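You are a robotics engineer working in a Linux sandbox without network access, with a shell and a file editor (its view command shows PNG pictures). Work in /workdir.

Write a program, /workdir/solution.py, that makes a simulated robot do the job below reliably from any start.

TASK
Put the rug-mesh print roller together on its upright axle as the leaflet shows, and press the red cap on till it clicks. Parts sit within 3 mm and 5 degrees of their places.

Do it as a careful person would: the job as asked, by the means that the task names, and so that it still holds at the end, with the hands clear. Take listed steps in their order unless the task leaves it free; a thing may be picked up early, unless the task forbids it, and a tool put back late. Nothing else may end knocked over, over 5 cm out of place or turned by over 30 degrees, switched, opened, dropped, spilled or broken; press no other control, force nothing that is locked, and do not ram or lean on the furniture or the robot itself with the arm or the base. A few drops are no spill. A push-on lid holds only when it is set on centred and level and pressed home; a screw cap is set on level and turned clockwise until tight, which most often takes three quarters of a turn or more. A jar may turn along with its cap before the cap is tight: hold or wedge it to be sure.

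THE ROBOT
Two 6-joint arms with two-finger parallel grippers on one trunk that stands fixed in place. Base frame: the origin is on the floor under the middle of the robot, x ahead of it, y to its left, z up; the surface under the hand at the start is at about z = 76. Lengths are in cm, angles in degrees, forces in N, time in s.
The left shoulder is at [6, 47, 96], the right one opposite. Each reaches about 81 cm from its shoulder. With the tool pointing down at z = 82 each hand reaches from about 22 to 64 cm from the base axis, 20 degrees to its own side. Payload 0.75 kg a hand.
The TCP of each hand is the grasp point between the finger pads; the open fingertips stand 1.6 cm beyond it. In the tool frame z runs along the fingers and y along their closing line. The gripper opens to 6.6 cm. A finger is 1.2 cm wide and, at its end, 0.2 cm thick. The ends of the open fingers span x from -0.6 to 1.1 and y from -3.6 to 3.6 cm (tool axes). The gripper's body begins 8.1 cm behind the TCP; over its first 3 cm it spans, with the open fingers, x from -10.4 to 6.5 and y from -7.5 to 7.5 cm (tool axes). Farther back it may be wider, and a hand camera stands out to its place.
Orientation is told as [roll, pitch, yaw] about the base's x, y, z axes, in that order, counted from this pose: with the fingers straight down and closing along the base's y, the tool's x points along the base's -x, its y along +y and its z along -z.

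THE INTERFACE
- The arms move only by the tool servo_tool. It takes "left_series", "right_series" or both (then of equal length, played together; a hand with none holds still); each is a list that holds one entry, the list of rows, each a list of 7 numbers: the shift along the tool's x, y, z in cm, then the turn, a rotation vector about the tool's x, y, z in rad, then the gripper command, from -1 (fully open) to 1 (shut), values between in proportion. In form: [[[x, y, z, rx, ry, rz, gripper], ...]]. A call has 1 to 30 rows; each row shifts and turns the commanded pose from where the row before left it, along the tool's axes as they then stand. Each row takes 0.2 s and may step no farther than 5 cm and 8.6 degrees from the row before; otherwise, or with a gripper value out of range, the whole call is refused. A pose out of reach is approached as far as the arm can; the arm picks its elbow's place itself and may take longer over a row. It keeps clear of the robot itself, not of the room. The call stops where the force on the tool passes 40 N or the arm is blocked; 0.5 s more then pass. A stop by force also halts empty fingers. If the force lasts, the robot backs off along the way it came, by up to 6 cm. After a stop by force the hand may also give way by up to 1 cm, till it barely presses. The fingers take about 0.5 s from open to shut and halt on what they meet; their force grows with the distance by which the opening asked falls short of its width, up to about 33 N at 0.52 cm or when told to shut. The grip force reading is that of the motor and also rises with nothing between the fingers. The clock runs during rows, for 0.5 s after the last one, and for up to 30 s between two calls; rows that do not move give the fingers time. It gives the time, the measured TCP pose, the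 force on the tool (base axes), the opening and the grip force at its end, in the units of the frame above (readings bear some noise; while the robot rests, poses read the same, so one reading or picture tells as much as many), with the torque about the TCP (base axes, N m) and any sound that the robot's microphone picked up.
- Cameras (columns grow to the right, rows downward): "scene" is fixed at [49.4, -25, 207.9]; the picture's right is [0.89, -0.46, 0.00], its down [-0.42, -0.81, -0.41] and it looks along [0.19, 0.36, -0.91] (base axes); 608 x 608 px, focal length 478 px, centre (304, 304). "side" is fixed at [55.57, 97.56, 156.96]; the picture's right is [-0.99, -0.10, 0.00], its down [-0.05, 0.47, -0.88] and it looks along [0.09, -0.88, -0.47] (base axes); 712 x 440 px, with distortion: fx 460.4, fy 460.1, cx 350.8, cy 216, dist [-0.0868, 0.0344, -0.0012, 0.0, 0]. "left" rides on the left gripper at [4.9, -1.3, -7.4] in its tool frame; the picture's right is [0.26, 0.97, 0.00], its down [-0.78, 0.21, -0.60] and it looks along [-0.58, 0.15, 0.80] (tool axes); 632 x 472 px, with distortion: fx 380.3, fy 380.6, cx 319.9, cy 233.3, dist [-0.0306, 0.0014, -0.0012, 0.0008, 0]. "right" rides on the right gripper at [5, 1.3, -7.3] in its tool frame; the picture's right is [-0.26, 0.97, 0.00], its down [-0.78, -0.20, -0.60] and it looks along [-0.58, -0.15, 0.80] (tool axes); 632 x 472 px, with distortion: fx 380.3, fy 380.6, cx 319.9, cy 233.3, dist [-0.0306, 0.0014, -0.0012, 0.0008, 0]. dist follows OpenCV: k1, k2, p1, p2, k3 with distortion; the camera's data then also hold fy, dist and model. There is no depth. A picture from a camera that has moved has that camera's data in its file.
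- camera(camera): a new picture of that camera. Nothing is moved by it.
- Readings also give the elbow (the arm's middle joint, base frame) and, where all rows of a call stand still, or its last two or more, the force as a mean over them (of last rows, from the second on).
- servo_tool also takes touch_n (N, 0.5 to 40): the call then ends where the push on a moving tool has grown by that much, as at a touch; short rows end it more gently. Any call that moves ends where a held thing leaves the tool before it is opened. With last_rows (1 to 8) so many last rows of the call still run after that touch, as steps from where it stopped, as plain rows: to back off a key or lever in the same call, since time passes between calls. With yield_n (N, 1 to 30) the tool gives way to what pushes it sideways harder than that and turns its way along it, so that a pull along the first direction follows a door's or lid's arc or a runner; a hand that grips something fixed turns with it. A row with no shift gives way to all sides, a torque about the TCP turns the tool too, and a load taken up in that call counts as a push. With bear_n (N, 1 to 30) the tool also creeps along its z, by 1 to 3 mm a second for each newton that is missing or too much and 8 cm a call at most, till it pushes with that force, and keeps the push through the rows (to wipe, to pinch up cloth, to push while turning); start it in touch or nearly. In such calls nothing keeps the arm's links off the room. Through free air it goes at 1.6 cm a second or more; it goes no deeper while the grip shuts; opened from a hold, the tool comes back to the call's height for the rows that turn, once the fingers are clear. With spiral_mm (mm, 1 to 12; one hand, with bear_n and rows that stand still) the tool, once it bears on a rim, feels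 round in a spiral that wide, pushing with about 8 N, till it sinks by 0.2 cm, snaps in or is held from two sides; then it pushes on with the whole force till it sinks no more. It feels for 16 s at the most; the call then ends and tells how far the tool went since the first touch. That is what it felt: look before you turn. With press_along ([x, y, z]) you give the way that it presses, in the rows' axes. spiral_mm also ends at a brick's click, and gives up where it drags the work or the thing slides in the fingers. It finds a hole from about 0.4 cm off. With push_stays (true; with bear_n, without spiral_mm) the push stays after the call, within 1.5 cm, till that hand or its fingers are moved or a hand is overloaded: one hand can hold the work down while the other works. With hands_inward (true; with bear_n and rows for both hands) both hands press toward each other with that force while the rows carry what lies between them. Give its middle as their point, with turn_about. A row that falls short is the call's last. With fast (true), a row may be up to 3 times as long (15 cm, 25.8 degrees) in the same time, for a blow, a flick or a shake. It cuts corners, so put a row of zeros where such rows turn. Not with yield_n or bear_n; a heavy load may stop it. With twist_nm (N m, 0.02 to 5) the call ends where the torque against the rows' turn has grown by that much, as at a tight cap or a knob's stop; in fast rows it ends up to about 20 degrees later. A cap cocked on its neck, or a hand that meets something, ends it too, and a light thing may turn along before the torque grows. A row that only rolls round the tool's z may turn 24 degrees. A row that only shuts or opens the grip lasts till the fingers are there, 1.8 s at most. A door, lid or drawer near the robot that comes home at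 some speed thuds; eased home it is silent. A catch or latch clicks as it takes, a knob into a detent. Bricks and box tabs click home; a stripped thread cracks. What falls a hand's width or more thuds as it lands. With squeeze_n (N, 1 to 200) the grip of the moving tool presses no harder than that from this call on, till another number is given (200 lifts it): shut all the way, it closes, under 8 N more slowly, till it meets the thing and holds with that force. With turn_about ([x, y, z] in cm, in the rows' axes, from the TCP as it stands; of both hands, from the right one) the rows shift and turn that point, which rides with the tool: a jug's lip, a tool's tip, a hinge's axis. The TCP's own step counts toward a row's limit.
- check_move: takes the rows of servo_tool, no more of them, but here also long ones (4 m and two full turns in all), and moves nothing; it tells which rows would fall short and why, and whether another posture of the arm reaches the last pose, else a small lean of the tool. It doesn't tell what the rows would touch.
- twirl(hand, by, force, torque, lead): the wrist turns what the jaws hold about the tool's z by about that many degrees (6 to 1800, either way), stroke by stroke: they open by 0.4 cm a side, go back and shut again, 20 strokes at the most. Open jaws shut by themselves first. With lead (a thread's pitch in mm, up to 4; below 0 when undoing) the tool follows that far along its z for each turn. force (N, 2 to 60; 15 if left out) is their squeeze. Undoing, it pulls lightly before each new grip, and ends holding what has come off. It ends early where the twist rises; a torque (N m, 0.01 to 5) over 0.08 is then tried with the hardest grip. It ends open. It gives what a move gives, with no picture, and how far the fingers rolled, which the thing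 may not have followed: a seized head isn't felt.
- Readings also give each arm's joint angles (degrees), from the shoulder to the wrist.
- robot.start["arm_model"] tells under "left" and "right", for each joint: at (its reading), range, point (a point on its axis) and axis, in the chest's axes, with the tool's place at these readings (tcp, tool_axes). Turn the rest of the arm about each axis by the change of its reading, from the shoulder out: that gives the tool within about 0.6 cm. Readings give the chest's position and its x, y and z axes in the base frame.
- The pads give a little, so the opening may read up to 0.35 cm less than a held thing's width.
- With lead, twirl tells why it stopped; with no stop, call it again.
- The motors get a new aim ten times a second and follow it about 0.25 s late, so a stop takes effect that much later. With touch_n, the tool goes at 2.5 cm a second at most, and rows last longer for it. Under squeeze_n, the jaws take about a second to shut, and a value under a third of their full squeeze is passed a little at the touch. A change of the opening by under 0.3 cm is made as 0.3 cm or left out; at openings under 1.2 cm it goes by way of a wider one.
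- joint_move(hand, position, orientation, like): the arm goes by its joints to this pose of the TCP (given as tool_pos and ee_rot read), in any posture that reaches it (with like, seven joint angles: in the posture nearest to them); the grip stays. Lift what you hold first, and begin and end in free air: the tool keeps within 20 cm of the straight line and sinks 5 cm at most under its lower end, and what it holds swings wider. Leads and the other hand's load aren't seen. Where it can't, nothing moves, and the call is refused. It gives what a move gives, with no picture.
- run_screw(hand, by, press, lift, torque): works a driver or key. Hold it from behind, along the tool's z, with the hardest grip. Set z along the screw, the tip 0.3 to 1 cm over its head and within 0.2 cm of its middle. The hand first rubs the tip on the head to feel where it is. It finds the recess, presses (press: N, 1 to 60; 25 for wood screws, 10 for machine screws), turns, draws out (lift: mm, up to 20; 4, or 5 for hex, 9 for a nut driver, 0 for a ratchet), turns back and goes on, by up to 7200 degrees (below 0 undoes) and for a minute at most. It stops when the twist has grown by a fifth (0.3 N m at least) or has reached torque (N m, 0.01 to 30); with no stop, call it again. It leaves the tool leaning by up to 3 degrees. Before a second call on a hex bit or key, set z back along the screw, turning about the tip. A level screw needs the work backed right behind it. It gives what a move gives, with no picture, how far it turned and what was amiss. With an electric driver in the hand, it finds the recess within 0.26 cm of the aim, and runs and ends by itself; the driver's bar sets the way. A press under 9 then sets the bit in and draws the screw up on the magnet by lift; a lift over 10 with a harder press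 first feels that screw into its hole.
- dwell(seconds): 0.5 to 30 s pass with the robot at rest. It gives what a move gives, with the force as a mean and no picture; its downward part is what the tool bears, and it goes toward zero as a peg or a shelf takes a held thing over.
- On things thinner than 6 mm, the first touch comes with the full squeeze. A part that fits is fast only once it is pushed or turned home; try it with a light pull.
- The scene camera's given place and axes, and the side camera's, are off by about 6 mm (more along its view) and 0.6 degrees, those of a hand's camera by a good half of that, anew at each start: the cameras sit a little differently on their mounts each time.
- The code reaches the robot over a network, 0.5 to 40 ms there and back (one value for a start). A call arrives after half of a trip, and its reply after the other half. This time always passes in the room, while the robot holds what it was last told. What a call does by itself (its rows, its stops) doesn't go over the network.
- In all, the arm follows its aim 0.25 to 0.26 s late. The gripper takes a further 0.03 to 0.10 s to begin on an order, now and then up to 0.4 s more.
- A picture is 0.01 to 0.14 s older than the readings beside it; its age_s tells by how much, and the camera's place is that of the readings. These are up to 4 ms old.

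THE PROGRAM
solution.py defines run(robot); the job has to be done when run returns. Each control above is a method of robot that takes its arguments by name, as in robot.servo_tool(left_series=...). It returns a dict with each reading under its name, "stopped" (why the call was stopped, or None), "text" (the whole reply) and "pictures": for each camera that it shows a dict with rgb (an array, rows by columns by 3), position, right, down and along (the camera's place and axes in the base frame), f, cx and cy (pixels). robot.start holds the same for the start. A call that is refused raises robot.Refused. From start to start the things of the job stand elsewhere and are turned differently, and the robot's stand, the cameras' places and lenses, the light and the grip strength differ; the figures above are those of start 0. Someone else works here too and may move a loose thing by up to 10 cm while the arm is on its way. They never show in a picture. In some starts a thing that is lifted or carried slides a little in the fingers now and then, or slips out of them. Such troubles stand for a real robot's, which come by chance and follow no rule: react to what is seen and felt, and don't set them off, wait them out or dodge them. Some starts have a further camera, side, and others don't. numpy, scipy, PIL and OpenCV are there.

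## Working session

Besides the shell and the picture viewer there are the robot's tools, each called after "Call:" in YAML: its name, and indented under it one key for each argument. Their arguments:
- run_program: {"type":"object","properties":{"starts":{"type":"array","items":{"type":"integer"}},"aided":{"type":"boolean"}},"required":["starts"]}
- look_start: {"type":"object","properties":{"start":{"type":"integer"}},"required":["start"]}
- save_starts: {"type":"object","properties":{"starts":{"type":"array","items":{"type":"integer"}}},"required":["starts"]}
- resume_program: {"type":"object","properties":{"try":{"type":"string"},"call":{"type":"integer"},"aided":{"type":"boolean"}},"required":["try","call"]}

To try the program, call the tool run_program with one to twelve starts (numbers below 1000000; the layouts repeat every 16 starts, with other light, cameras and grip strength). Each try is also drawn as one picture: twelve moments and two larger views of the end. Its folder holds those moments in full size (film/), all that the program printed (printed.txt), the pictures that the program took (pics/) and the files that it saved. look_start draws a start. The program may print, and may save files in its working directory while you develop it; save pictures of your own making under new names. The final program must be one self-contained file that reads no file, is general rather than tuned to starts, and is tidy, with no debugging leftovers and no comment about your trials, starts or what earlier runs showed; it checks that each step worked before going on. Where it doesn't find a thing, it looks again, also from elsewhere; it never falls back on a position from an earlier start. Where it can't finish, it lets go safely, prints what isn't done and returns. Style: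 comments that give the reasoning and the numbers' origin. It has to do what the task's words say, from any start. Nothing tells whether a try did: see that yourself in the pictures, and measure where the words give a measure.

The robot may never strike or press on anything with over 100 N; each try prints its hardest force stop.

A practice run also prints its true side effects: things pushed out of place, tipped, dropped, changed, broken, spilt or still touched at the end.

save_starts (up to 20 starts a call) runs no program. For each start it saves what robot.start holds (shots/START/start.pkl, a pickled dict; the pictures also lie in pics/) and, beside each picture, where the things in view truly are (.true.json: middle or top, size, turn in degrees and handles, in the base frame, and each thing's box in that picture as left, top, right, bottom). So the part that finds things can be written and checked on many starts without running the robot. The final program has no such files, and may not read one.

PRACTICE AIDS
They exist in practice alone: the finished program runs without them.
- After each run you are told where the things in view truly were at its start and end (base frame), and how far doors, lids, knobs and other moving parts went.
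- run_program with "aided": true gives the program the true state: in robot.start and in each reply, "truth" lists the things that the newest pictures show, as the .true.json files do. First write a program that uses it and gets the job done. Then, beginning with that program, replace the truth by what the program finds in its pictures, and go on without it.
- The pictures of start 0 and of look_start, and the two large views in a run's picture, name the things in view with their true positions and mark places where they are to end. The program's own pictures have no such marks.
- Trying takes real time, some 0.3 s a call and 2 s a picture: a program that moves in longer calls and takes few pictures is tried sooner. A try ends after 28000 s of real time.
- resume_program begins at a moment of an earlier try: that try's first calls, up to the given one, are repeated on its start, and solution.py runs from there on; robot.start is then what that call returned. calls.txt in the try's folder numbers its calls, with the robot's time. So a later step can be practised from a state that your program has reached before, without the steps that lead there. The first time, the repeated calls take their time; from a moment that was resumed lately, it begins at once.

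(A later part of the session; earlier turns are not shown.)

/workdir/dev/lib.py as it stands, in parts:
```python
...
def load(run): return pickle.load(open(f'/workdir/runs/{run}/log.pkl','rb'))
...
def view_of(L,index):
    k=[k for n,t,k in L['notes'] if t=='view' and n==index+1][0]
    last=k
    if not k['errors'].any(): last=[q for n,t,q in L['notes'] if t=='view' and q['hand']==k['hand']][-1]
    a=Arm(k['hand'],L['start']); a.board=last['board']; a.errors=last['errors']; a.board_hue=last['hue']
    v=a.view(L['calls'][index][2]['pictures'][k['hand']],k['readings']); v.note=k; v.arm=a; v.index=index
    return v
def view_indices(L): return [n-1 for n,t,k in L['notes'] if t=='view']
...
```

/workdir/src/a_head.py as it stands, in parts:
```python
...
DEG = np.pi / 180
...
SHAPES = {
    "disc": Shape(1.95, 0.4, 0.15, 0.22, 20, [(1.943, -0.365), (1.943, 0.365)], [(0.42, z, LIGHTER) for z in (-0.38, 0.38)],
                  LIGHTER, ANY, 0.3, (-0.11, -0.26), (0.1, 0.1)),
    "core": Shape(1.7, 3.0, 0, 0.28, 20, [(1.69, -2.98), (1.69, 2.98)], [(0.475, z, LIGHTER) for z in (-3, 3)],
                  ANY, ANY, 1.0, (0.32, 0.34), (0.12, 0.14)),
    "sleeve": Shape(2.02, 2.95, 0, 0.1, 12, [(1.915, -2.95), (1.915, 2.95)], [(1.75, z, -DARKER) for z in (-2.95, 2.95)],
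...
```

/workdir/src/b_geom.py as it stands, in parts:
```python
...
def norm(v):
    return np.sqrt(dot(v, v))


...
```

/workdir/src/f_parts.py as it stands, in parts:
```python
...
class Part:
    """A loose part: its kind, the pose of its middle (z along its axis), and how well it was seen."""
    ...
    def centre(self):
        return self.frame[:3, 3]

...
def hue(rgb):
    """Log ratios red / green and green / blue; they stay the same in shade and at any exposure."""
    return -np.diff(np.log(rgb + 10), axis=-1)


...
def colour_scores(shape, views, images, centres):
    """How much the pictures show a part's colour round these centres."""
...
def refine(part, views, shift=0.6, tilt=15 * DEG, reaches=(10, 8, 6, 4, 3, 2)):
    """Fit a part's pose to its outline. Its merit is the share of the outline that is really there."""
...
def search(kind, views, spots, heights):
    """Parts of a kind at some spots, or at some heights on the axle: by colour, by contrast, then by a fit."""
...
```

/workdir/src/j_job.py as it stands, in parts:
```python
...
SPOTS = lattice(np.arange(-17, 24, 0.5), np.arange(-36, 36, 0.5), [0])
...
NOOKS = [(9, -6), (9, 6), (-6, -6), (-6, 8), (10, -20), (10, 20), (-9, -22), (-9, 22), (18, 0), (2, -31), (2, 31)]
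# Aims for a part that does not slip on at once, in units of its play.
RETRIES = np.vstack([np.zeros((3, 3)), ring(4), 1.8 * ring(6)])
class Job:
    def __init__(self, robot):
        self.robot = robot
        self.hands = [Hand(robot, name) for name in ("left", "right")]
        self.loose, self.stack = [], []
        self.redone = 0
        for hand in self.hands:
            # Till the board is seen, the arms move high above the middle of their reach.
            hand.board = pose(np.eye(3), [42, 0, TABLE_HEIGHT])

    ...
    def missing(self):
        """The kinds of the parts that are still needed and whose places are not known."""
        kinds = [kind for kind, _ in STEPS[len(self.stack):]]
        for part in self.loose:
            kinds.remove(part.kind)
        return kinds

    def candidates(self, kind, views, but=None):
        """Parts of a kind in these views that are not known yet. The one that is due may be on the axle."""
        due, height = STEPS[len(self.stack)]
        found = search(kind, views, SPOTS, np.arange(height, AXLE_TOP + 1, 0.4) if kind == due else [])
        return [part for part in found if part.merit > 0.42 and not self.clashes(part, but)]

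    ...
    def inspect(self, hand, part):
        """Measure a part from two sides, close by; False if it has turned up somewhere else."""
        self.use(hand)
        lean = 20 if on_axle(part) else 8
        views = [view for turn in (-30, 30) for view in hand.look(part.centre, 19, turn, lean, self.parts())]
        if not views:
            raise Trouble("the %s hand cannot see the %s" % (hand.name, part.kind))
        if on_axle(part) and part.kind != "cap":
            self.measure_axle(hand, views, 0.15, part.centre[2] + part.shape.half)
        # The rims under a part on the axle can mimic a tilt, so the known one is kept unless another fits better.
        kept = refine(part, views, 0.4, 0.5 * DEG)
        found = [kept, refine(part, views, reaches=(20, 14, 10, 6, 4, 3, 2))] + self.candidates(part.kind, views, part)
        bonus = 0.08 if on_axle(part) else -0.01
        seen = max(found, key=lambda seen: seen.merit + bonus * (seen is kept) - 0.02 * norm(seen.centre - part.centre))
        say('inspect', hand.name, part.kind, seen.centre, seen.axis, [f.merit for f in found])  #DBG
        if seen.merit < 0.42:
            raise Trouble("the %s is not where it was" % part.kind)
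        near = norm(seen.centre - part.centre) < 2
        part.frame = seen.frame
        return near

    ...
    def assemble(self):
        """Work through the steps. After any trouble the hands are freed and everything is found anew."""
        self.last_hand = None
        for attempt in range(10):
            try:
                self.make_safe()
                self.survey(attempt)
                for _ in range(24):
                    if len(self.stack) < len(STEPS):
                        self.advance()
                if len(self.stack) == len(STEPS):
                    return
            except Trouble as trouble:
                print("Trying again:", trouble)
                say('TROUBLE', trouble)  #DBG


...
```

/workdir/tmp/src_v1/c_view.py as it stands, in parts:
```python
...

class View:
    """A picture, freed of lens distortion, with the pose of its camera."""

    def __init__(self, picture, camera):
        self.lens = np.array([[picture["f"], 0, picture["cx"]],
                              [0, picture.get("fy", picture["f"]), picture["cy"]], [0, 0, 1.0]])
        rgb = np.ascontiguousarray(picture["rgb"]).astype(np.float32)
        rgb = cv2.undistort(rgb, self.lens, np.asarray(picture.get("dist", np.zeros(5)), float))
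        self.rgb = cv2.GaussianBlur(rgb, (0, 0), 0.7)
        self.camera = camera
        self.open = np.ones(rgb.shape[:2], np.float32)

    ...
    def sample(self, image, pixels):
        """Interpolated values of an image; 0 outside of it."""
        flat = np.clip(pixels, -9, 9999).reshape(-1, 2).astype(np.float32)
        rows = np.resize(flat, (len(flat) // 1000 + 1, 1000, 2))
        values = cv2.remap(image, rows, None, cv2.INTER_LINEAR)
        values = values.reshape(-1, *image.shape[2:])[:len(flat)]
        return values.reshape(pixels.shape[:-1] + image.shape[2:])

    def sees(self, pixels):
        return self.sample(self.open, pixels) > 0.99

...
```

```bash
cd /workdir && cat src/f_parts.py src/g_room.py; cat dev/build.py dev/lib.py
```

```text
# ---------------------------------------------------------------- finding the parts

class Part:
    """A loose part: its kind, the pose of its middle (z along its axis), and how well it was seen."""

    def __init__(self, kind, frame, merit=0.0):
        self.kind, self.shape, self.frame, self.merit = kind, SHAPES[kind], frame, merit

    @property
    def centre(self):
        return self.frame[:3, 3]

    @property
    def axis(self):
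        return self.frame[:3, 2]

    @property
    def foot(self):
        return self.centre - self.shape.half * self.axis


def on_axle(part):
    return norm((part.centre - AXLE)[:2]) < 0.9 and part.axis[2] ** 2 > 0.8


def hue(rgb):
    """Log ratios red / green and green / blue; they stay the same in shade and at any exposure."""
    return -np.diff(np.log(rgb + 10), axis=-1)


def board_hues(view):
    at = view.pixels(lattice(np.arange(-8, 9.0), np.arange(-23, 24.0), BOARD[2:]))
    return hue(view.sample(view.rgb, at[view.sees(at)]))


def likeness(view, shape):
    """An image of how much each spot has a part's colour. The board's hue takes out the colour cast."""
    hues = hue(cv2.GaussianBlur(view.rgb, (0, 0), 2.5)) - view.board_hue
    return np.exp(-0.5 * (((hues - shape.hue) / shape.hue_spread) ** 2).sum(-1)).astype(np.float32)


def floor_height(points):
    plate = (points > BLOCKS[0, 0])[..., :2].all(-1) & (points < BLOCKS[0, 1])[..., :2].all(-1)
    return np.where(plate, BLOCKS[0, 1, 2], BOARD[2] * (abs(points[..., :2]) < BOARD[:2]).all(-1))


def resting(shape, spots, axes):
    """Poses of a part that rests at these spots with these axes."""
    height = shape.half * abs(axes[..., 2]) + shape.radius * norm(axes[..., :2])
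    return pose(along(axes), spots * [1, 1, 0] + (floor_height(spots) + height)[..., None] * UP)


def colour_scores(shape, views, images, centres):
    """How much the pictures show a part's colour round these centres."""
    total, count = 0, 0.5
    for view, image in zip(views, images):
        spread = ring(6) @ view.camera[:3, :3].T * 0.5 * shape.radius
        spread[:, 2] *= min(1, shape.half / shape.radius)
        at = view.pixels(centres[..., None, :] + spread)
        seen = view.sees(at)
        total, count = total + (view.sample(image, at) * seen).mean(-1), count + seen.mean(-1)
    return total / count


def outline_scores(shape, views, frames):
    """How much contrast the pictures have across a part's outline, for many poses of it."""
    total, count = 0, 10
    for view in views:
        cameras = inv(frames) @ view.camera
        model = outline(shape._replace(holes=[]), cameras[:, :3, 3], 12)
        at, normal = view.across(model, cameras)
        inner, outer = (view.sample(view.rgb, at + step * normal) for step in (-3.5, 3.5))
        change = (outer - inner) / (inner + outer + 40).mean(-1, keepdims=True) * 2
        strength = np.where(model.tint.any(-1), dot(change, model.tint), norm(change))
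        weight = model.weight * view.sees(at - 4 * normal) * view.sees(at + 4 * normal)
        total, count = total + (weight * np.clip(strength / 0.3, -1, 1)).sum(-1), count + weight.sum(-1)
    return total / count


def moved(frame, x):
    """A part's pose after a shift along its own axes and a tilt about its x and y."""
    return frame @ nudge(np.r_[x[3:5], 0, x[:3]])


def refine(part, views, shift=0.6, tilt=15 * DEG, reaches=(10, 8, 6, 4, 3, 2)):
    """Fit a part's pose to its outline. Its merit is the share of the outline that is really there."""
    spread = np.r_[shift * np.ones(3), tilt * np.ones(2)]

    def run(x, views, edges_of, reaches):
        return fit(lambda x: [seen_in(view, part.shape, moved(part.frame, x), edges_of) for view in views],
                   x, spread, reaches, np.zeros(5))

    found = run(np.zeros(5), views, outline, reaches)
    close = [view for view in views if norm(view.camera[:3, 3] - part.centre) < 26]
    if part.kind == "sleeve" and close:
        found = run(found.x, close, mesh_outline, (4, 3, 2, 2))
    return Part(part.kind, moved(part.frame, found.x), (found.support * found.seen).sum() / (found.seen.sum() + 10))


def slid_poses(part, view):
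    """The likeliest few poses of a held part that has slid and turned far in the fingers."""
    frames = part.frame @ pose(spin(1, np.arange(-42, 43, 7) * DEG), np.zeros(3))
    if part.kind == "cap":
        frames = np.concatenate([frames, frames @ FLIP])
    steps = np.arange(-1.6, 1.61, 0.2)
    frames = shifted(frames[:, None], lattice(steps, [0], steps)).reshape(-1, 4, 4)
    return [Part(part.kind, frame) for frame in frames[np.argsort(-outline_scores(part.shape, [view], frames))[:4]]]


def search(kind, views, spots, heights):
    """Parts of a kind at some spots, or at some heights on the axle: by colour, by contrast, then by a fit."""
    shape = SHAPES[kind]
    images = [likeness(view, shape) for view in views]
    level = ring(12) if kind == "cap" else ring(24)[:12]
    axes = np.vstack([UP, unit(ring(6) * 0.33 + UP), level] + [-UP] * (kind == "cap"))
    frames = [pose(np.eye(3), AXLE + np.outer(heights, UP))]
    for group in (axes[abs(axes[:, 2]) > 0.5], level):
        colour = colour_scores(shape, views, images, resting(shape, spots, group[0])[:, :3, 3])
        best = np.argsort(-colour)[:min(250, (colour > 0.15).sum())]
        frames.append(resting(shape, spots[best, None], group).reshape(-1, 4, 4))
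    frames = np.concatenate(frames)
    frames = frames[fixture_distance(*frames[:, :3, 3].T) > 0.5 * min(shape.radius, shape.half)]
    if not len(frames):
        return []
    scores = outline_scores(shape, views, frames) * np.sqrt(colour_scores(shape, views, images, frames[:, :3, 3]))
    found = []
    while len(found) < 6 and scores.max() > 0.12:
        frame = frames[scores.argmax()]
        alike = abs(frames[:, :3, 2] @ frame[:3, 2] - 1) < 0.5 if kind == "cap" else True
        scores[(norm(frames[:, :3, 3] - frame[:3, 3]) < shape.radius) & alike] = 0
        near = [view for view in views if view.sees(view.pixels(frame[None, :3, 3] + 2 * ring(6))).any()]
        part = refine(Part(kind, frame), near or views)
        part.merit *= min(1, colour_scores(shape, views, images, part.centre) / 0.4)
        found.append(part)
    return sorted(found, key=lambda part: -part.merit)


# ---------------------------------------------------------------- clearances

def box_distance(coordinates, low, high):
    """Distance from a box, below zero inside of it. Points come as one array for each axis, for speed."""
    beyond = [np.maximum(a - value, value - b) for value, a, b in zip(coordinates, low, high)]
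    return np.sqrt(sum(np.maximum(value, 0) ** 2 for value in beyond)) + np.minimum(reduce(np.maximum, beyond), 0)


def rod_distance(x, y, z, radius, low, high):
    """Distance from an upright cylinder on the z axis."""
    return box_distance([np.sqrt(x * x + y * y), z], [-radius, low], [radius, high])


def fixture_distance(x, y, z):
    handle = box_distance([x, y, z], HANDLE_ENDS.min(0), HANDLE_ENDS.max(0)) - HANDLE_RADIUS
    return reduce(np.minimum, [box_distance([x, y, z], *block) for block in BLOCKS], handle)


def room_distance(points, parts):
    """Distance from the table, the board and all that stands on it, the given parts included."""
    x, y, z = np.moveaxis(points, -1, 0).copy()
    rods = POSTS + [(*AXLE[:2], AXLE_RADIUS, AXLE_TOP), (*AXLE[:2], COLLAR_RADIUS, COLLAR_TOP)]
    found = [z, box_distance([x, y, z], -BOARD, BOARD), fixture_distance(x, y, z),
             np.maximum(z - CLUTTER_HEIGHT, -box_distance([x, y], *WORK_AREA))]
    found += [rod_distance(x - a, y - b, z, radius, 0, top) for a, b, radius, top in rods]
    for part in parts:
        local = [a * x + b * y + c * z + d for a, b, c, d in inv(part.frame)[:3]]
        found.append(rod_distance(*local, part.shape.radius, -part.shape.half, part.shape.half))
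    return reduce(np.minimum, found)


@lru_cache(maxsize=None)
def gripper_balls(side, gap):
    """Centres and radii of balls that outline a gripper, in the tool frame.

    They lie so close that the axle, the thinnest thing about, cannot pass between them.
    """
    centres, radii = [], []
    for back in (0, 0.4, 0.9, 1.5, 2.2, 3, 4, 5, 6.2, 7.5, 9):
        for finger in (-1, 1):
            for outer in (0, 1):
                ends = [finger_point(finger, gap, front, outer, min(back, 6.6)) for front in (0, 1)]
                row = np.linspace(*ends, 3 if back < 4 else 4)
                centres += list(row * [1, 1, 0] + (TIP - back) * UP)
                radii += [0.07 * back] * len(row)
    for low, high, radius in GRIPPER_BLOCKS:
        low, high = np.add(low, 0.65 * radius), np.subtract(high, 0.65 * radius)
        block = lattice(*[np.linspace(a, b, int((b - a) / (2 * radius)) + 2) for a, b in zip(low, high)])
        centres += list(block * [1, side, 1])
        radii += [radius] * len(block)
    return np.array(centres), np.array(radii)


def part_balls(shape, hold):
    """The same for a part that is held at this pose in the tool frame."""
    heights = np.linspace(-shape.half, shape.half, 2 + int(shape.half))
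    points = np.vstack([ring(10) * radius + z * UP for z in heights for radius in (shape.radius, shape.radius / 2)])
    return placed(hold, points), np.zeros(len(points))


def clearance(balls, tools, parts):
    centres, radii = balls
    points = centres @ np.swapaxes(tools[..., :3, :3], -1, -2) + tools[..., None, :3, 3]
    return (room_distance(points, parts) - radii).min(-1)
import glob,sys
src=''.join(open(f).read() for f in sorted(glob.glob('/workdir/src/[a-y]_*.py')))
if 'final' in sys.argv: src=''.join(l for l in src.splitlines(True) if not l.rstrip().endswith('#DBG'))
else:
    for f in sys.argv[1:]: src+=open(f).read()
    src+=open('/workdir/dev/wrap.py').read()
compile(src,'solution.py','exec'); open('/workdir/solution.py','w').write(src); print(len(src.splitlines()),'lines')
import glob,pickle,sys,time,json,os
for _f in sorted(glob.glob('/workdir/src/[a-y]_*.py')): exec(compile(open(_f).read(),_f,'exec'))
np.set_printoptions(linewidth=200,suppress=True,precision=3)
def grid(ims,n):
    ims=list(ims)
    while len(ims)%n: ims.append(ims[0]*0)
    return np.vstack([np.hstack(ims[i:i+n]) for i in range(0,len(ims),n)])
def save(path,rgb): cv2.imwrite(path,np.ascontiguousarray(np.clip(rgb,0,255).astype(np.uint8)[:,:,::-1]))
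def draw(im,uv,col=(255,0,255),s=1,r=0):
    for u,v in np.reshape(uv,(-1,2)):
        u=int(round((u+.5)*s-.5));v=int(round((v+.5)*s-.5))
        if 0<=u<im.shape[1] and 0<=v<im.shape[0]: im[max(v-r,0):v+r+1,max(u-r,0):u+r+1]=col
def crop(view,centre,half,s,marks=(),gain=None):
    c=np.round(centre).astype(int); M=np.array([[s,0,(-c[0]+half+.5)*s-.5],[0,s,(-c[1]+half+.5)*s-.5]],float)
    im=cv2.warpAffine(view.rgb,M,(int(2*half*s),int(2*half*s)),flags=cv2.INTER_CUBIC)
    if gain: im=im*gain/np.percentile(im,98)
    im=np.clip(im,0,255).astype(np.uint8)
    for uv,col in marks: draw(im,np.reshape(uv,(-1,2))-c+half,col,s)
    return im
def load(run): return pickle.load(open(f'/workdir/runs/{run}/log.pkl','rb'))
RUNS=['003_start3','003_start6']+['006_start%d'%i for i in (1,2,4,5,7,8,10,12,13,14,15)]
def calibrated(run,h,L=None):
    L=L or load(run); B,x=pickle.load(open('/workdir/tmp/cal.pkl','rb'))[run,h]
    a=Arm(h,L['start']); a.board=B; a.errors=x
    E=[e for e in L['log'] if e['tag']=='pic' and e['cam']==h]; V=[a.view(e['pic'],e['r']) for e in E]
    a.board_hue[:]=np.median(np.concatenate([board_hues(v) for v in V]),0)
    for v,e in zip(V,E): v.name=e['name']
    return a,V
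KIND={'roller end disc':'disc','wooden roller core':'core','mesh roller sleeve':'sleeve','red axle cap':'cap'}
def true_parts(truth,b=None):
    if b is None: b=[t for t in truth if t['name']=='roller project board'][0]['centre']
    return [(KIND[t['name']],np.array(t['centre'])-[b[0],b[1],76],t) for t in truth if t['name'] in KIND]
def rect(v,origin,ex,ey,nx,ny,s):
    u=np.arange(int(nx*s))/s; w=np.arange(int(ny*s))/s
    P=np.array(origin,float)+u[None,:,None]*np.array(ex,float)+w[:,None,None]*np.array(ey,float)
    return v.sample(v.rgb,v.pixels(P)).clip(0,255).astype(np.uint8)
def dbg(*a,**k): pass
exec(open('/workdir/dev/wrap.py').read().split('CALLS, NOTES')[1].split('\n',1)[1].split('def say')[0])
def say(*a): print(*map(_fmt,a))
def view_of(L,index):
    k=[k for n,t,k in L['notes'] if t=='view' and n==index+1][0]
    last=k
    if not k['errors'].any(): last=[q for n,t,q in L['notes'] if t=='view' and q['hand']==k['hand']][-1]
    a=Arm(k['hand'],L['start']); a.board=last['board']; a.errors=last['errors']; a.board_hue=last['hue']
    v=a.view(L['calls'][index][2]['pictures'][k['hand']],k['readings']); v.note=k; v.arm=a; v.index=index
    return v
def view_indices(L): return [n-1 for n,t,k in L['notes'] if t=='view']
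def plot(path,panels,W=1300,H=160):
    ims=[]; cols=[(200,0,0),(0,0,220),(0,150,0),(0,0,0)]
    for series in panels:
        im=np.full((H,W,3),255,np.uint8); lo=min(np.min(s) for s in series); hi=max(np.max(s) for s in series)+1e-9
        for s,c in zip(series,cols):
            P=np.c_[50+np.arange(len(s))*(W-60)/len(s),H-8-(np.array(s)-lo)/(hi-lo)*(H-16)].astype(np.int32)
            cv2.polylines(im,[P],False,c,1,cv2.LINE_AA)
            for p in P: cv2.circle(im,tuple(map(int,p)),1,c,-1)
        cv2.putText(im,'%.2f'%hi,(0,14),0,.4,(0,0,0)); cv2.putText(im,'%.2f'%lo,(0,H-4),0,.4,(0,0,0)); im[-1]=128; ims.append(im)
    save(path,np.vstack(ims))
```

```bash
cd /workdir && python - <<'E'
import re
def sub(f,a,b,n=1):
    s=open(f).read(); assert s.count(a)>=1,(f,a); open(f,'w').write(s.replace(a,b) if n==0 else s.replace(a,b,n))
sub('src/f_parts.py','''def hue(rgb):
    """Log ratios red / green and green / blue; they stay the same in shade and at any exposure."""
    return -np.diff(np.log(rgb + 10), axis=-1)


''','')
sub('src/c_view.py','''class View:
''','''def hue(rgb):
    """Log ratios red / green and green / blue; they stay the same in shade and at any exposure."""
    return -np.diff(np.log(rgb + 10), axis=-1)


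class View:
''')
sub('src/c_view.py','''        self.camera = camera
        self.open''','''        self.hues = hue(cv2.GaussianBlur(self.rgb, (0, 0), 2.5))
        self.camera = camera
        self.open''')
sub('src/f_parts.py','''    return hue(view.sample(view.rgb, at[view.sees(at)]))


def likeness(view, shape):
    """An image of how much each spot has a part's colour. The board's hue takes out the colour cast."""
    hues = hue(cv2.GaussianBlur(view.rgb, (0, 0), 2.5)) - view.board_hue
    return np.exp(-0.5 * (((hues - shape.hue) / shape.hue_spread) ** 2).sum(-1)).astype(np.float32)
''','''    return view.sample(view.hues, at[view.sees(at)])
''')
sub('src/f_parts.py','''def colour_scores(shape, views, images, centres):
    """How much the pictures show a part's colour round these centres."""
    total, count = 0, 0.5
    for view, image in zip(views, images):''','''def colour_scores(shape, views, centres):
    """How much the pictures show a part's colour round these centres; the board's hue takes out the colour cast."""
    total, count = 0, 0.5
    for view in views:''')
sub('src/f_parts.py','''        total, count = total + (view.sample(image, at) * seen).mean(-1), count + seen.mean(-1)
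    return total / count
''','''        likeness = np.exp(-0.5 * norm((view.sample(view.hues, at) - view.board_hue - shape.hue) / shape.hue_spread) ** 2)
        total, count = total + (likeness * seen).mean(-1), count + seen.mean(-1)
    return total / count


def coloured(part, views):
    """Take from a part's merit as far as its colour is missing."""
    part.merit *= min(1, colour_scores(part.shape, views, part.centre) / 0.4)
    return part
''')
sub('src/f_parts.py','''    images = [likeness(view, shape) for view in views]
''','')
sub('src/f_parts.py','colour_scores(shape, views, images, resting','colour_scores(shape, views, resting')
sub('src/f_parts.py','colour_scores(shape, views, images, frames','colour_scores(shape, views, frames')
sub('src/f_parts.py','''        part = refine(Part(kind, frame), near or views)
        part.merit *= min(1, colour_scores(shape, views, images, part.centre) / 0.4)
        found.append(part)
''','''        found.append(coloured(refine(Part(kind, frame), near or views), views))
''')
sub('src/j_job.py','''        kept = refine(part, views, 0.4, 0.5 * DEG)
        found = [kept, refine(part, views, reaches=(20, 14, 10, 6, 4, 3, 2))] + self.candidates(part.kind, views, part)
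''','''        kept = coloured(refine(part, views, 0.4, 0.5 * DEG), views)
        free = coloured(refine(part, views, reaches=(20, 14, 10, 6, 4, 3, 2)), views)
        found = [kept, free] + self.candidates(part.kind, views, part)
''')
sub('src/j_job.py','part.merit > 0.42 and','part.merit > SURE and')
sub('src/j_job.py','if seen.merit < 0.42:','if seen.merit < SURE:')
sub('src/j_job.py','''# Aims for a part''','''# A part that is there shows 0.65 to 0.9 of its outline; other things' edges make up 0.45 of one at most.
SURE = 0.48
# Aims for a part''')
sub('src/j_job.py','''        self.redone = 0
        for hand''','''        self.redone = 0
        self.last_hand = None
        for hand''')
sub('src/j_job.py','''        self.last_hand = None
        for attempt''','''        for attempt''')
E
cat dev/wrap.py; python dev/build.py; python - <<'E'
exec(open('/workdir/dev/lib.py').read())
L=load('007_start3'); I=view_indices(L); print(I)
v=view_of(L,I[3]); print(v.hues.dtype,v.hues.shape)
t=time.time(); V=[view_of(L,i) for i in I[:16]]
for k in SHAPES:
    t=time.time(); print(k,[(p.centre.round(2),round(p.merit,2)) for p in search(k,V,SPOTS,[])],time.time()-t)
E
```

```text
# ---- development wrapper
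import pickle as _pickle, time as _time, traceback as _tb
CALLS, NOTES, LINES = [], [], []
def _fmt(a):
    if isinstance(a, (float, np.floating)): return '%.2f' % a
    if isinstance(a, np.ndarray): return '[' + ' '.join(_fmt(float(x)) for x in a.ravel()) + ']'
    if isinstance(a, (tuple, list)): return '(' + ' '.join(map(_fmt, a)) + ')'
    return str(a)
def say(*a):
    LINES.append('%3d %s' % (len(CALLS), ' '.join(map(_fmt, a))))
def dbg(tag, **k):
    if tag == 'view':
        h = k['hand']; k['view'].index = len(CALLS) - 1
        k = dict(hand=h.name, errors=h.errors.copy(), board=h.board, hue=h.board_hue.copy(), axle=h.axle.copy(),
                 readings={a: b for a, b in h.readings.items() if a not in ('pictures', 'text', 'arm_model')},
                 held=h.held and (h.held.kind, h.held.frame.copy()))
    NOTES.append((len(CALLS), tag, k))
class _Logged:
    def __init__(s, robot): s._r = robot; s.start = robot.start; s.Refused = robot.Refused
    def __getattr__(s, name):
        def call(**k):
            r = getattr(s._r, name)(**k); CALLS.append((name, k, r)); return r
        return call
_run = run
def run(robot):
    t0 = _time.time(); c0 = _time.process_time()
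    try: _run(_Logged(robot))
    except Exception:
        LINES.append(_tb.format_exc()); print(_tb.format_exc()[-500:])
    finally:
        say('calls', len(CALLS), 'pics', sum(c[0] == 'camera' for c in CALLS), 'real', _time.time() - t0, 'cpu', _time.process_time() - c0)
        print(LINES[-1])
        open('notes.txt', 'w').write('\n'.join(LINES) + '\n')
        _pickle.dump(dict(start=robot.start, calls=CALLS, notes=NOTES), open('log.pkl', 'wb'))
1682 lines
[5, 8, 11, 14, 17, 20, 23, 26, 30, 33, 36, 39, 42, 45, 48, 51, 55, 60, 66, 78, 85, 96, 104, 115, 121, 124, 127, 130, 133, 142, 150, 159, 166, 176, 182, 185, 188, 191, 194, 204, 212, 222, 229, 236, 242, 245, 250, 255, 260, 267, 270, 281, 288, 291, 297, 300, 304, 307, 314, 323, 326, 337, 343, 345, 351, 355]
float32 (472, 632, 2)
disc [(array([-4.1 ,  1.17,  1.31]), np.float64(0.84)), (array([-6.02, 20.2 ,  1.27]), np.float64(0.84))] 2.2629406452178955
core [(array([-1.61,  9.16,  3.87]), np.float64(0.83)), (array([-2.45,  9.76,  4.  ]), np.float64(0.34)), (array([-2.74,  8.23,  4.05]), np.float64(0.33)), (array([-2.53,  8.15,  2.51]), np.float64(0.29)), (array([-1.79, 10.7 ,  2.37]), np.float64(0.26)), (array([-0.26,  9.62,  2.48]), np.float64(0.26))] 4.521181344985962
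sleeve [(array([-4.61, -6.86,  3.88]), np.float64(0.63)), (array([-5.09, -7.91,  3.08]), np.float64(0.28)), (array([-2.69, -6.94,  3.  ]), np.float64(0.24))] 3.3513097763061523
cap [(array([ -7.39, -14.73,   1.61]), np.float64(0.86)), (array([ -7.45, -14.71,   1.43]), np.float64(0.7)), (array([ -7.38, -14.73,   1.35]), np.float64(0.69)), (array([ -7.34, -14.66,   1.45]), np.float64(0.65)), (array([ -7.34, -14.8 ,   1.5 ]), np.float64(0.63)), (array([ -7.35, -14.7 ,   1.56]), np.float64(0.62))] 3.5046801567077637
```

Call:
run_program:
  starts: [3,5,7,14,0]

```text
start 3: the program ran to its end; ended at 940 s after 740 calls; force stops 0; side effects: none; picture: runs/010_start3/film.png
truly, at the start (base frame, cm): roller end disc middle [35.5, 15.2, 77.3], turned -90.0 degrees; wooden roller core middle [39.9, 4.2, 79.9], turned -61.0 degrees; mesh roller sleeve middle [36.8, -11.7, 79.9], turned -142.0 degrees; roller end disc middle [37.4, -3.8, 77.3], turned 65.0 degrees; red axle cap middle [34.1, -19.7, 77.6], turned 174.0 degrees; roller project board middle [41.5, -5.0, 79.5], turned -90.0 degrees; roller frame middle [44.0, -9.8, 82.0], turned -90.0 degrees; rug grip mesh middle [61.9, 22.6, 76.1], its own corners [[59.6, 25.9, 76.1], [58.5, 20.4, 76.1], [64.6, 19.2, 76.1], [65.7, 24.7, 76.1]], 100% lying open; sponge middle [59.5, 34.0, 77.4]
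truly, at the end (base frame, cm): roller end disc middle [43.9, -1.4, 79.1], turned -105.0 degrees; wooden roller core middle [43.9, -1.4, 82.5], turned -68.0 degrees; mesh roller sleeve middle [36.8, -11.7, 79.9], turned -142.0 degrees; roller end disc middle [37.4, -3.8, 77.3], turned 65.0 degrees; red axle cap middle [34.1, -19.7, 77.6], turned 174.0 degrees; roller frame middle [44.0, -9.7, 82.0], turned -89.0 degrees; sponge middle [59.5, 34.0, 77.4]; brayer roller middle [60.0, -41.5, 77.5], turned to 0.3 degrees (shut 0.0, open 360.0); brayer middle [59.5, -48.1, 77.1], turned 86.0 degrees; roller project board middle [41.5, -5.0, 79.5], turned -90.0 degrees
truly, parts that move: brayer roller turns from 0 (shut) to 360 (open) degrees: 0.3 at the start, 0.3 to 0.3 on the way, 0.3 at the end
Trying again: the sleeve is not where it was
Trying again: the sleeve is not where it was
Trying again: the sleeve is not where it was
Trying again: the sleeve is not where it was
Trying again: the sleeve is not where it was
Trying again: the sleeve is not where it was
Trying again: the sleeve is not where it was
Trying again: the sleeve is not where it was
Trying again: the sleeve is not where it was
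Trying again: the sleeve is not where it was
Not on the axle: sleeve, disc, cap
740 calls 740 pics 208 real 2254.78 cpu 186.46

start 5: the program ran to its end; ended at 439 s after 389 calls; force stops 0; side effects: none; picture: runs/010_start5/film.png
truly, at the start (base frame, cm): roller end disc middle [52.5, 18.0, 76.4], turned 83.0 degrees; wooden roller core middle [45.5, 13.8, 79.9], turned -151.0 degrees; mesh roller sleeve middle [35.9, 13.2, 79.9], turned 108.0 degrees; roller end disc middle [50.8, 3.3, 77.2], turned -139.0 degrees; red axle cap middle [34.2, -10.9, 77.6], turned -43.0 degrees; roller frame middle [44.0, 0.2, 82.0], turned -90.0 degrees; roller project board middle [41.5, 5.0, 79.5], turned -90.0 degrees; rug grip mesh middle [61.9, 32.6, 76.1], its own corners [[59.6, 35.9, 76.1], [58.5, 30.4, 76.1], [64.6, 29.2, 76.1], [65.7, 34.7, 76.1]], 100% lying open; sponge middle [59.5, 44.0, 77.4]
truly, at the end (base frame, cm): roller end disc middle [44.5, 8.3, 85.9], turned 55.0 degrees; wooden roller core middle [44.4, 8.2, 82.5], turned -150.0 degrees; mesh roller sleeve middle [44.5, 8.2, 82.4], turned 107.0 degrees; roller end disc middle [44.3, 8.2, 79.1], turned 136.0 degrees; red axle cap middle [44.5, 8.2, 87.1], turned -28.0 degrees; brayer middle [59.5, -38.1, 77.1], turned 86.0 degrees; sponge middle [59.5, 44.0, 77.4]; brayer roller middle [60.0, -31.5, 77.5], turned to 0.3 degrees (shut 0.0, open 360.0)
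truly, parts that move: brayer roller turns from 0 (shut) to 360 (open) degrees: 0.3 at the start, 0.3 to 0.3 on the way, 0.3 at the end; teal paint flip lid turns from 0 (shut) to 160 (open) degrees: -0 at the start, -0 to -0 on the way, -0 at the end; white paint flip lid turns from 0 (shut) to 160 (open) degrees: -0 at the start, -0 to -0 on the way, -0 at the end
The roller is together and its cap has clicked.
389 calls 389 pics 67 real 1263.00 cpu 43.51

start 7: the program ran to its end; ended at 150 s after 126 calls; force stops 0; side effects: rl end b is still touched; rl end b does not stay where it was left; picture: runs/010_start7/film.png
truly, at the start (base frame, cm): roller end disc middle [31.9, 3.1, 77.1], turned -54.0 degrees; wooden roller core middle [33.9, -6.3, 79.9], turned 104.0 degrees; mesh roller sleeve middle [55.6, -10.1, 78.0], turned 91.0 degrees; roller end disc middle [35.9, 9.2, 77.3], turned 94.0 degrees; red axle cap middle [42.4, -17.1, 77.6], turned -83.0 degrees; roller frame middle [44.0, -4.8, 82.0], turned -90.0 degrees; roller project board middle [41.5, 0.0, 79.5], turned -90.0 degrees; brayer roller middle [60.0, -36.5, 77.5], turned to 0.3 degrees (shut 0.0, open 360.0); brayer middle [59.5, -43.1, 77.1], turned 86.0 degrees; rug grip mesh middle [61.9, 27.6, 76.1], its own corners [[59.6, 30.9, 76.1], [58.5, 25.4, 76.1], [64.6, 24.2, 76.1], [65.7, 29.7, 76.1]], 100% lying open; gear stamp middle [71.5, -35.5, 77.3], turned -86.0 degrees
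truly, at the end (base frame, cm): roller end disc middle [31.9, 3.1, 77.1], turned -54.0 degrees; wooden roller core middle [33.9, -6.3, 79.9], turned 104.0 degrees; mesh roller sleeve middle [55.6, -10.1, 78.0], turned 91.0 degrees; roller end disc middle [40.9, -1.7, 89.9], turned 110.0 degrees; roller frame middle [43.9, -4.7, 82.0], turned -89.0 degrees; roller project board middle [41.5, 0.0, 79.5], turned -90.0 degrees; journal page middle [74.9, 1.8, 76.1], its own corners [[62.0, 10.9, 76.1], [63.1, -7.3, 76.1], [87.3, -6.3, 76.1], [87.0, 11.9, 76.1]], 100% lying open; craft mat middle [75.3, 1.0, 76.0], its own corners [[55.0, 26.2, 76.0], [55.0, -24.2, 76.0], [95.6, -24.2, 76.0], [95.6, 26.2, 76.0]], 100% lying open; rug grip mesh middle [61.9, 27.6, 76.1], its own corners [[59.6, 30.9, 76.1], [58.5, 25.4, 76.1], [64.6, 24.2, 76.1], [65.7, 29.7, 76.1]], 100% lying open; sponge middle [59.5, 39.0, 77.4]; brayer roller middle [60.0, -36.5, 77.5], turned to 0.3 degrees (shut 0.0, open 360.0)
truly, parts that move: brayer roller turns from 0 (shut) to 360 (open) degrees: 0.3 at the start, 0.3 to 0.3 on the way, 0.3 at the end
Trying again: the disc cannot go on the axle from this grip
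Trying again: no place for the disc
Trying again: no place for the disc
Trying again: no place for the disc
Trying again: no place for the disc
Trying again: no place for the disc
Trying again: no place for the disc
Trying again: no place for the disc
Trying again: no place for the disc
Trying again: no place for the disc
The hands are not parked: no place for the disc
Not on the axle: disc, core, sleeve, disc, cap
126 calls 126 pics 25 real 411.10 cpu 28.74

start 14: the program ran to its end; ended at 1076 s after 840 calls; force stops 0; side effects: none; picture: runs/010_start14/film.png
truly, at the start (base frame, cm): roller end disc middle [30.8, 15.2, 76.9], turned -36.0 degrees; wooden roller core middle [39.8, -13.3, 79.9], turned -177.0 degrees; mesh roller sleeve middle [48.7, 17.7, 79.9], turned 121.0 degrees; roller end disc middle [38.2, -2.2, 77.3], turned 161.0 degrees; red axle cap middle [31.1, -9.6, 76.8], turned 94.0 degrees; roller frame middle [44.0, -9.8, 82.0], turned -90.0 degrees; roller project board middle [41.5, -5.0, 79.5], turned -90.0 degrees; rug grip mesh middle [61.9, 22.6, 76.1], its own corners [[59.6, 25.9, 76.1], [58.5, 20.5, 76.1], [64.6, 19.2, 76.1], [65.7, 24.7, 76.1]], 100% lying open; sponge middle [59.5, 34.0, 77.4]
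truly, at the end (base frame, cm): roller end disc middle [44.1, -1.5, 79.1], turned 75.0 degrees; wooden roller core middle [44.0, -1.5, 82.5], turned -146.0 degrees; mesh roller sleeve middle [44.0, -1.5, 82.5], turned 127.0 degrees; roller end disc middle [44.0, -1.5, 85.9], turned 153.0 degrees; red axle cap middle [31.1, -9.6, 76.8], turned 94.0 degrees; roller frame middle [44.0, -9.8, 82.0], turned -90.0 degrees; sponge middle [59.5, 34.0, 77.4]; brayer roller middle [60.0, -41.5, 77.5], turned to 0.3 degrees (shut 0.0, open 360.0); brayer middle [59.5, -48.1, 77.1], turned 86.0 degrees; roller project board middle [41.5, -5.0, 79.5], turned -90.0 degrees
truly, parts that move: brayer roller turns from 0 (shut) to 360 (open) degrees: 0.3 at the start, 0.3 to 0.3 on the way, 0.3 at the end; teal paint flip lid turns from 0 (shut) to 160 (open) degrees: -0 at the start, -0 to -0 on the way, -0 at the end; white paint flip lid turns from 0 (shut) to 160 (open) degrees: -0 at the start, -0 to -0 on the way, -0 at the end; sepia ink pad lid turns from 0 (shut) to 170 (open) degrees: -0 at the start, -0 to -0 on the way, -0 at the end
Trying again: the core is not where it was
Trying again: the sleeve cannot go on the axle from this grip
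Trying again: the core is not where it was
Trying again: the disc is not where it was
Trying again: something is in the way of the fingers
Trying again: the right arm did not get where it was sent
Trying again: the right arm did not get where it was sent
Trying again: the right arm did not get where it was sent
Trying again: something is in the way of the fingers
Trying again: the right arm did not get where it was sent
Not on the axle: cap
840 calls 840 pics 191 real 2450.09 cpu 153.77

start 0: the program ran to its end; ended at 448 s after 386 calls; force stops 0; side effects: none; picture: runs/010_start0/film.png
truly, at the start (base frame, cm): roller end disc middle [49.7, 19.9, 77.3], turned -86.0 degrees; wooden roller core middle [38.9, 2.5, 79.9], turned 146.0 degrees; mesh roller sleeve middle [35.7, 14.5, 79.9], turned 132.0 degrees; roller end disc middle [49.4, 1.6, 77.3], turned -95.0 degrees; red axle cap middle [46.1, -18.0, 77.6], turned 160.0 degrees; roller frame middle [44.0, 0.2, 82.0], turned -90.0 degrees; roller project board middle [41.5, 5.0, 79.5], turned -90.0 degrees
truly, at the end (base frame, cm): roller end disc middle [44.1, 8.5, 85.9], turned -101.0 degrees; wooden roller core middle [44.0, 8.5, 82.5], turned 159.0 degrees; mesh roller sleeve middle [44.0, 8.5, 82.5], turned 134.0 degrees; roller end disc middle [44.0, 8.6, 79.1], turned -100.0 degrees; red axle cap middle [44.1, 8.5, 87.1], turned -93.0 degrees; brayer middle [59.5, -38.1, 77.1], turned 86.0 degrees; brayer roller middle [60.0, -31.5, 77.5], turned to 0.3 degrees (shut 0.0, open 360.0); sponge middle [59.5, 44.0, 77.4]; roller project board middle [41.5, 5.0, 79.5], turned -90.0 degrees
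truly, parts that move: brayer roller turns from 0 (shut) to 360 (open) degrees: 0.3 at the start, 0.3 to 0.3 on the way, 0.3 at the end; white paint flip lid turns from 0 (shut) to 160 (open) degrees: -0 at the start, -0 to -0 on the way, -0 at the end; teal paint flip lid turns from 0 (shut) to 160 (open) degrees: -0 at the start, -0 to -0 on the way, -0 at the end; sepia ink pad lid turns from 0 (shut) to 170 (open) degrees: -0 at the start, -0 to -0 on the way, -0 at the end
The roller is together and its cap has clicked.
386 calls 386 pics 62 real 1206.44 cpu 47.43
```

```bash
cd /workdir; cat runs/010_start5/notes.txt | cut -c1-200
```

```text
  5 board [42.42 4.92 76.00] 0.94
 20 cal left [0.98 0.96 0.92 0.93 0.88 0.69]
 29 cal left [0.98 0.96 0.92 0.92 0.88 0.82 0.90 0.75 0.70]
 29 axle left [2.53 3.47 0.00] [0.69 0.93 0.88] [81.00 81.00 81.00]
 45 cal right [0.97 0.96 0.90 0.90 0.89 0.83]
 54 cal right [0.97 0.93 0.90 0.90 0.88 0.74 0.49 0.82 0.48]
 54 axle right [2.61 3.46 0.07] [0.84 0.73 0.80] [82.00 81.00 82.00]
 54 stock (cap [-7.27 -15.92 1.66] [0.02 -0.01 1.00] 0.80) (core [4.05 8.79 3.87] [-0.00 0.00 1.00] 0.78) (disc [11.09 13.01 0.28] [0.01 0.01 1.00] 0.63) (sleeve [-5.40 8.29 3.86] [-0.05 -0.02 1.00] 0
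 60 stock (cap [-7.27 -15.92 1.66] [0.02 -0.01 1.00] 0.80) (core [4.05 8.79 3.87] [-0.00 0.00 1.00] 0.78) (disc [11.09 13.01 0.28] [0.01 0.01 1.00] 0.63) (sleeve [-5.40 8.29 3.86] [-0.05 -0.02 1.00] 0
 67 inspect left disc [9.45 -1.76 1.11] [0.43 0.00 0.90] (0.80 0.81 0.80)
 67 grasp disc left 4.34 5.30 [0.00 0.00 1.00] True
 71 pregrasp [-0.11 0.05 0.03] 0.77
 76 at grip [0.01 0.01 0.06] [-0.41 0.85 0.59]
 77 gap 3.84 19.20
 81 hold disc [0.13 0.01 1.32] moved [-0.21 0.01 -0.02] 34.66 -0.55 0.36 (0.71) 3.84
 84 hold disc [0.14 0.01 1.35] moved [0.00 0.00 0.03] 34.70 -0.79 0.74 (0.75) 3.84
 84 hover 1.95 0.00 [-0.69 0.40] [0.00 0.00 0.00]
 84 axle left [2.50 3.29 0.02] [0.57] [30.00]
 88 hold disc [0.14 0.01 1.35] moved [-0.00 0.00 0.00] 34.59 -0.96 0.74 (0.75) 3.84
 94 poised [0.10 -0.00 0.36]
102 hold disc [0.13 0.01 1.36] moved [-0.00 0.00 0.01] 34.58 -0.96 0.73 (0.72) 3.84
102 sunk [-0.09 -0.16 0.81] (-4.00 3.90 2.80)
116 lowered [-0.03 0.09 -0.08] (-3.90 2.70 2.80)
125 axle left [2.55 3.33 0.01] [0.78 0.63] [64.00 64.00]
125 inspect left disc [2.52 3.31 3.10] [0.00 0.00 1.00] (0.78 0.78 0.78 0.61 0.60)
125 seated? disc [-0.03 -0.02 0.03] [0.08 0.01]
131 inspect left core [4.02 8.67 3.88] [-0.00 0.00 1.00] (0.88 0.88 0.88)
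131 grasp core left 0.13 4.80 [0.00 0.00 1.00] True
136 pregrasp [-0.03 0.01 0.05] 0.79
146 at grip [0.13 -0.02 0.10] [0.10 0.21 0.32]
147 gap 3.26 18.70
151 hold core [0.23 0.01 2.24] moved [0.02 0.01 -0.05] 13.80 -0.21 0.77 (0.78) 3.26
154 hold core [0.19 0.02 2.29] moved [-0.04 0.01 0.06] 14.76 -0.01 0.79 (0.79) 3.26
154 hover 0.02 0.00 [0.78 -0.58] [0.00 0.00 0.00]
154 axle left [2.61 3.41 0.01] [0.98] [21.00]
158 hold core [0.19 0.02 2.30] moved [-0.00 -0.00 0.00] 14.77 0.06 0.75 (0.76) 3.26
161 poised [0.09 -0.00 0.40]
169 hold core [0.19 0.02 2.30] moved [0.00 0.00 -0.00] 14.76 0.03 0.77 (0.78) 3.26
169 sunk [-0.05 -0.02 0.86] (-0.40 0.50 2.80)
183 lowered [0.05 -0.04 0.04] (4.30 -3.30 1.30)
192 axle left [2.77 3.34 0.00] [0.60 0.70] [28.00 28.00]
192 inspect left core [2.69 3.40 6.48] [0.01 0.00 1.00] (0.74 0.75 0.75)
192 seated? core [-0.08 0.06 0.02] [0.53 0.16]
198 inspect left sleeve [-5.57 8.13 3.89] [-0.00 -0.00 1.00] (0.68 0.75 0.75)
198 grasp sleeve left 0.12 5.44 [0.00 0.00 1.00] True
203 pregrasp [0.00 -0.04 0.04] 0.67
210 at grip [0.06 0.02 0.01] [-0.22 0.45 -0.09]
211 gap 4.01 10.00
215 hold sleeve [0.22 0.00 2.22] moved [-0.02 0.00 -0.04] 13.57 0.51 0.69 (0.69) 4.01
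218 hold sleeve [0.23 0.00 2.21] moved [0.01 -0.00 -0.00] 13.61 0.54 0.71 (0.71) 4.01
218 hover 0.02 0.00 [-0.32 0.26] [0.00 0.00 0.00]
218 core [0.04 -0.05 -0.00] [-0.04 0.01 6.45] 0.45
225 hold sleeve [0.23 0.00 2.22] moved [-0.00 0.00 0.00] 13.62 0.55 0.72 (0.71) 4.01
230 poised [-0.09 -0.05 0.21]
234 poised [0.02 -0.02 0.25]
240 hold sleeve [0.34 -0.00 2.15] moved [0.11 -0.00 -0.07] 20.13 0.83 0.31 (0.61) 4.01
240 sunk [0.06 -0.02 0.11] (1.30 -2.30 6.10)
243 hold sleeve [0.34 0.00 2.13] moved [0.00 0.00 -0.01] 20.54 0.74 0.72 (0.64) 4.01
243 hover 0.00 0.00 [0.35 -0.23] [0.00 0.00 0.00]
243 core [0.01 -0.02 -0.00] [-0.06 0.04 6.44] 0.37
249 hold sleeve [0.34 0.00 2.14] moved [0.00 0.00 0.00] 20.83 0.65 0.72 (0.72) 4.01
254 poised [-0.02 -0.04 0.32]
261 hold sleeve [0.34 0.00 2.14] moved [-0.00 -0.00 0.00] 20.84 0.62 0.73 (0.73) 4.01
261 sunk [0.09 -0.04 1.11] (-8.80 7.70 -0.30)
269 lowered [0.01 -0.06 0.07] (3.90 -2.30 1.30)
278 axle left [2.88 3.33 -0.03] [0.55 0.66] [28.00 28.00]
278 inspect left sleeve [2.88 3.29 6.41] [0.02 -0.00 1.00] (0.73 0.74 0.74 0.50)
278 seated? sleeve [-0.00 -0.04 0.04] [1.17 -0.07]
284 inspect left disc [10.97 12.98 0.35] [-0.00 -0.00 1.00] (0.75 0.76 0.75)
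284 grasp disc left 1.79 5.30 [0.00 0.00 1.00] True
288 pregrasp [-0.07 0.00 0.07] 0.68
292 at grip [-0.00 0.03 -0.11] [-0.15 0.63 -0.18]
293 gap 3.77 17.10
297 hold disc [0.08 0.00 1.73] moved [-0.04 0.00 0.01] 12.90 0.16 0.70 (0.71) 3.77
300 hold disc [0.08 0.00 1.73] moved [0.00 0.00 -0.00] 12.90 0.17 0.68 (0.66) 3.77
300 hover 0.00 0.00 [-0.21 0.36] [0.00 0.00 0.00]
300 axle left [2.89 3.33 -0.03] [0.93] [8.00]
305 hold disc [0.08 0.00 1.73] moved [-0.00 0.00 -0.00] 12.89 0.18 0.68 (0.66) 3.77
311 poised [0.01 0.09 0.25]
318 hold disc [0.12 0.00 1.74] moved [0.03 0.00 0.01] 25.75 1.04 0.21 (0.62) 3.77
318 sunk [-0.03 -0.03 0.61] (0.00 0.70 5.20)
325 lowered [0.07 -0.04 -0.04] (-8.10 8.30 1.00)
334 axle left [3.02 3.21 -0.03] [0.35 0.94] [24.00 24.00]
334 inspect left disc [3.03 3.23 9.79] [0.00 -0.00 1.00] (0.75 0.75 0.75)
334 seated? disc [0.01 0.02 -0.04] [0.05 -0.00]
340 inspect left cap [-7.10 -16.19 1.61] [-0.00 -0.00 1.00] (0.88 0.88 0.88 0.71 0.65 0.60 0.58 0.58)
340 grasp cap left 0.62 3.10 [0.00 0.00 1.00] True
344 pregrasp [-0.05 0.03 0.09] 0.77
348 at grip [-0.01 0.07 -0.04] [-0.12 0.55 -0.25]
349 gap 1.56 33.00
353 hold cap [0.09 0.01 1.40] moved [-0.04 0.01 0.01] 29.55 -0.00 0.70 (0.75) 1.56
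356 hold cap [0.10 0.01 1.38] moved [0.01 0.00 -0.01] 29.56 -0.01 0.74 (0.73) 1.56
356 hover 0.06 0.00 [0.08 -0.11] [0.00 0.00 0.00]
356 axle left [3.00 3.22 -0.03] [0.84] [24.00]
360 hold cap [0.09 0.01 1.38] moved [-0.01 0.00 -0.00] 29.57 -0.01 0.71 (0.73) 1.56
366 poised [-0.05 0.01 0.29]
373 hold cap [0.06 0.02 1.41] moved [-0.03 0.01 0.03] 29.57 -0.01 0.67 (0.73) 1.56
373 sunk [-0.09 0.07 0.71] (-0.90 0.80 5.40)
374 press 5 [-0.02 0.02 -0.02] (-0.20 -1.60 3.70) None
375 press 10 [-0.08 0.06 -0.08] (-2.80 2.00 8.50) None
376 press 15 [-0.08 0.10 -0.16] (1.20 -1.30 12.90) snap
386 inspect left cap [2.98 3.20 10.96] [-0.00 0.00 1.00] (0.70 0.73 0.73)
386 seated? cap [-0.01 -0.01 -0.06] [-0.05 0.02]
389 calls 389 pics 67 real 1263.00 cpu 43.51
```

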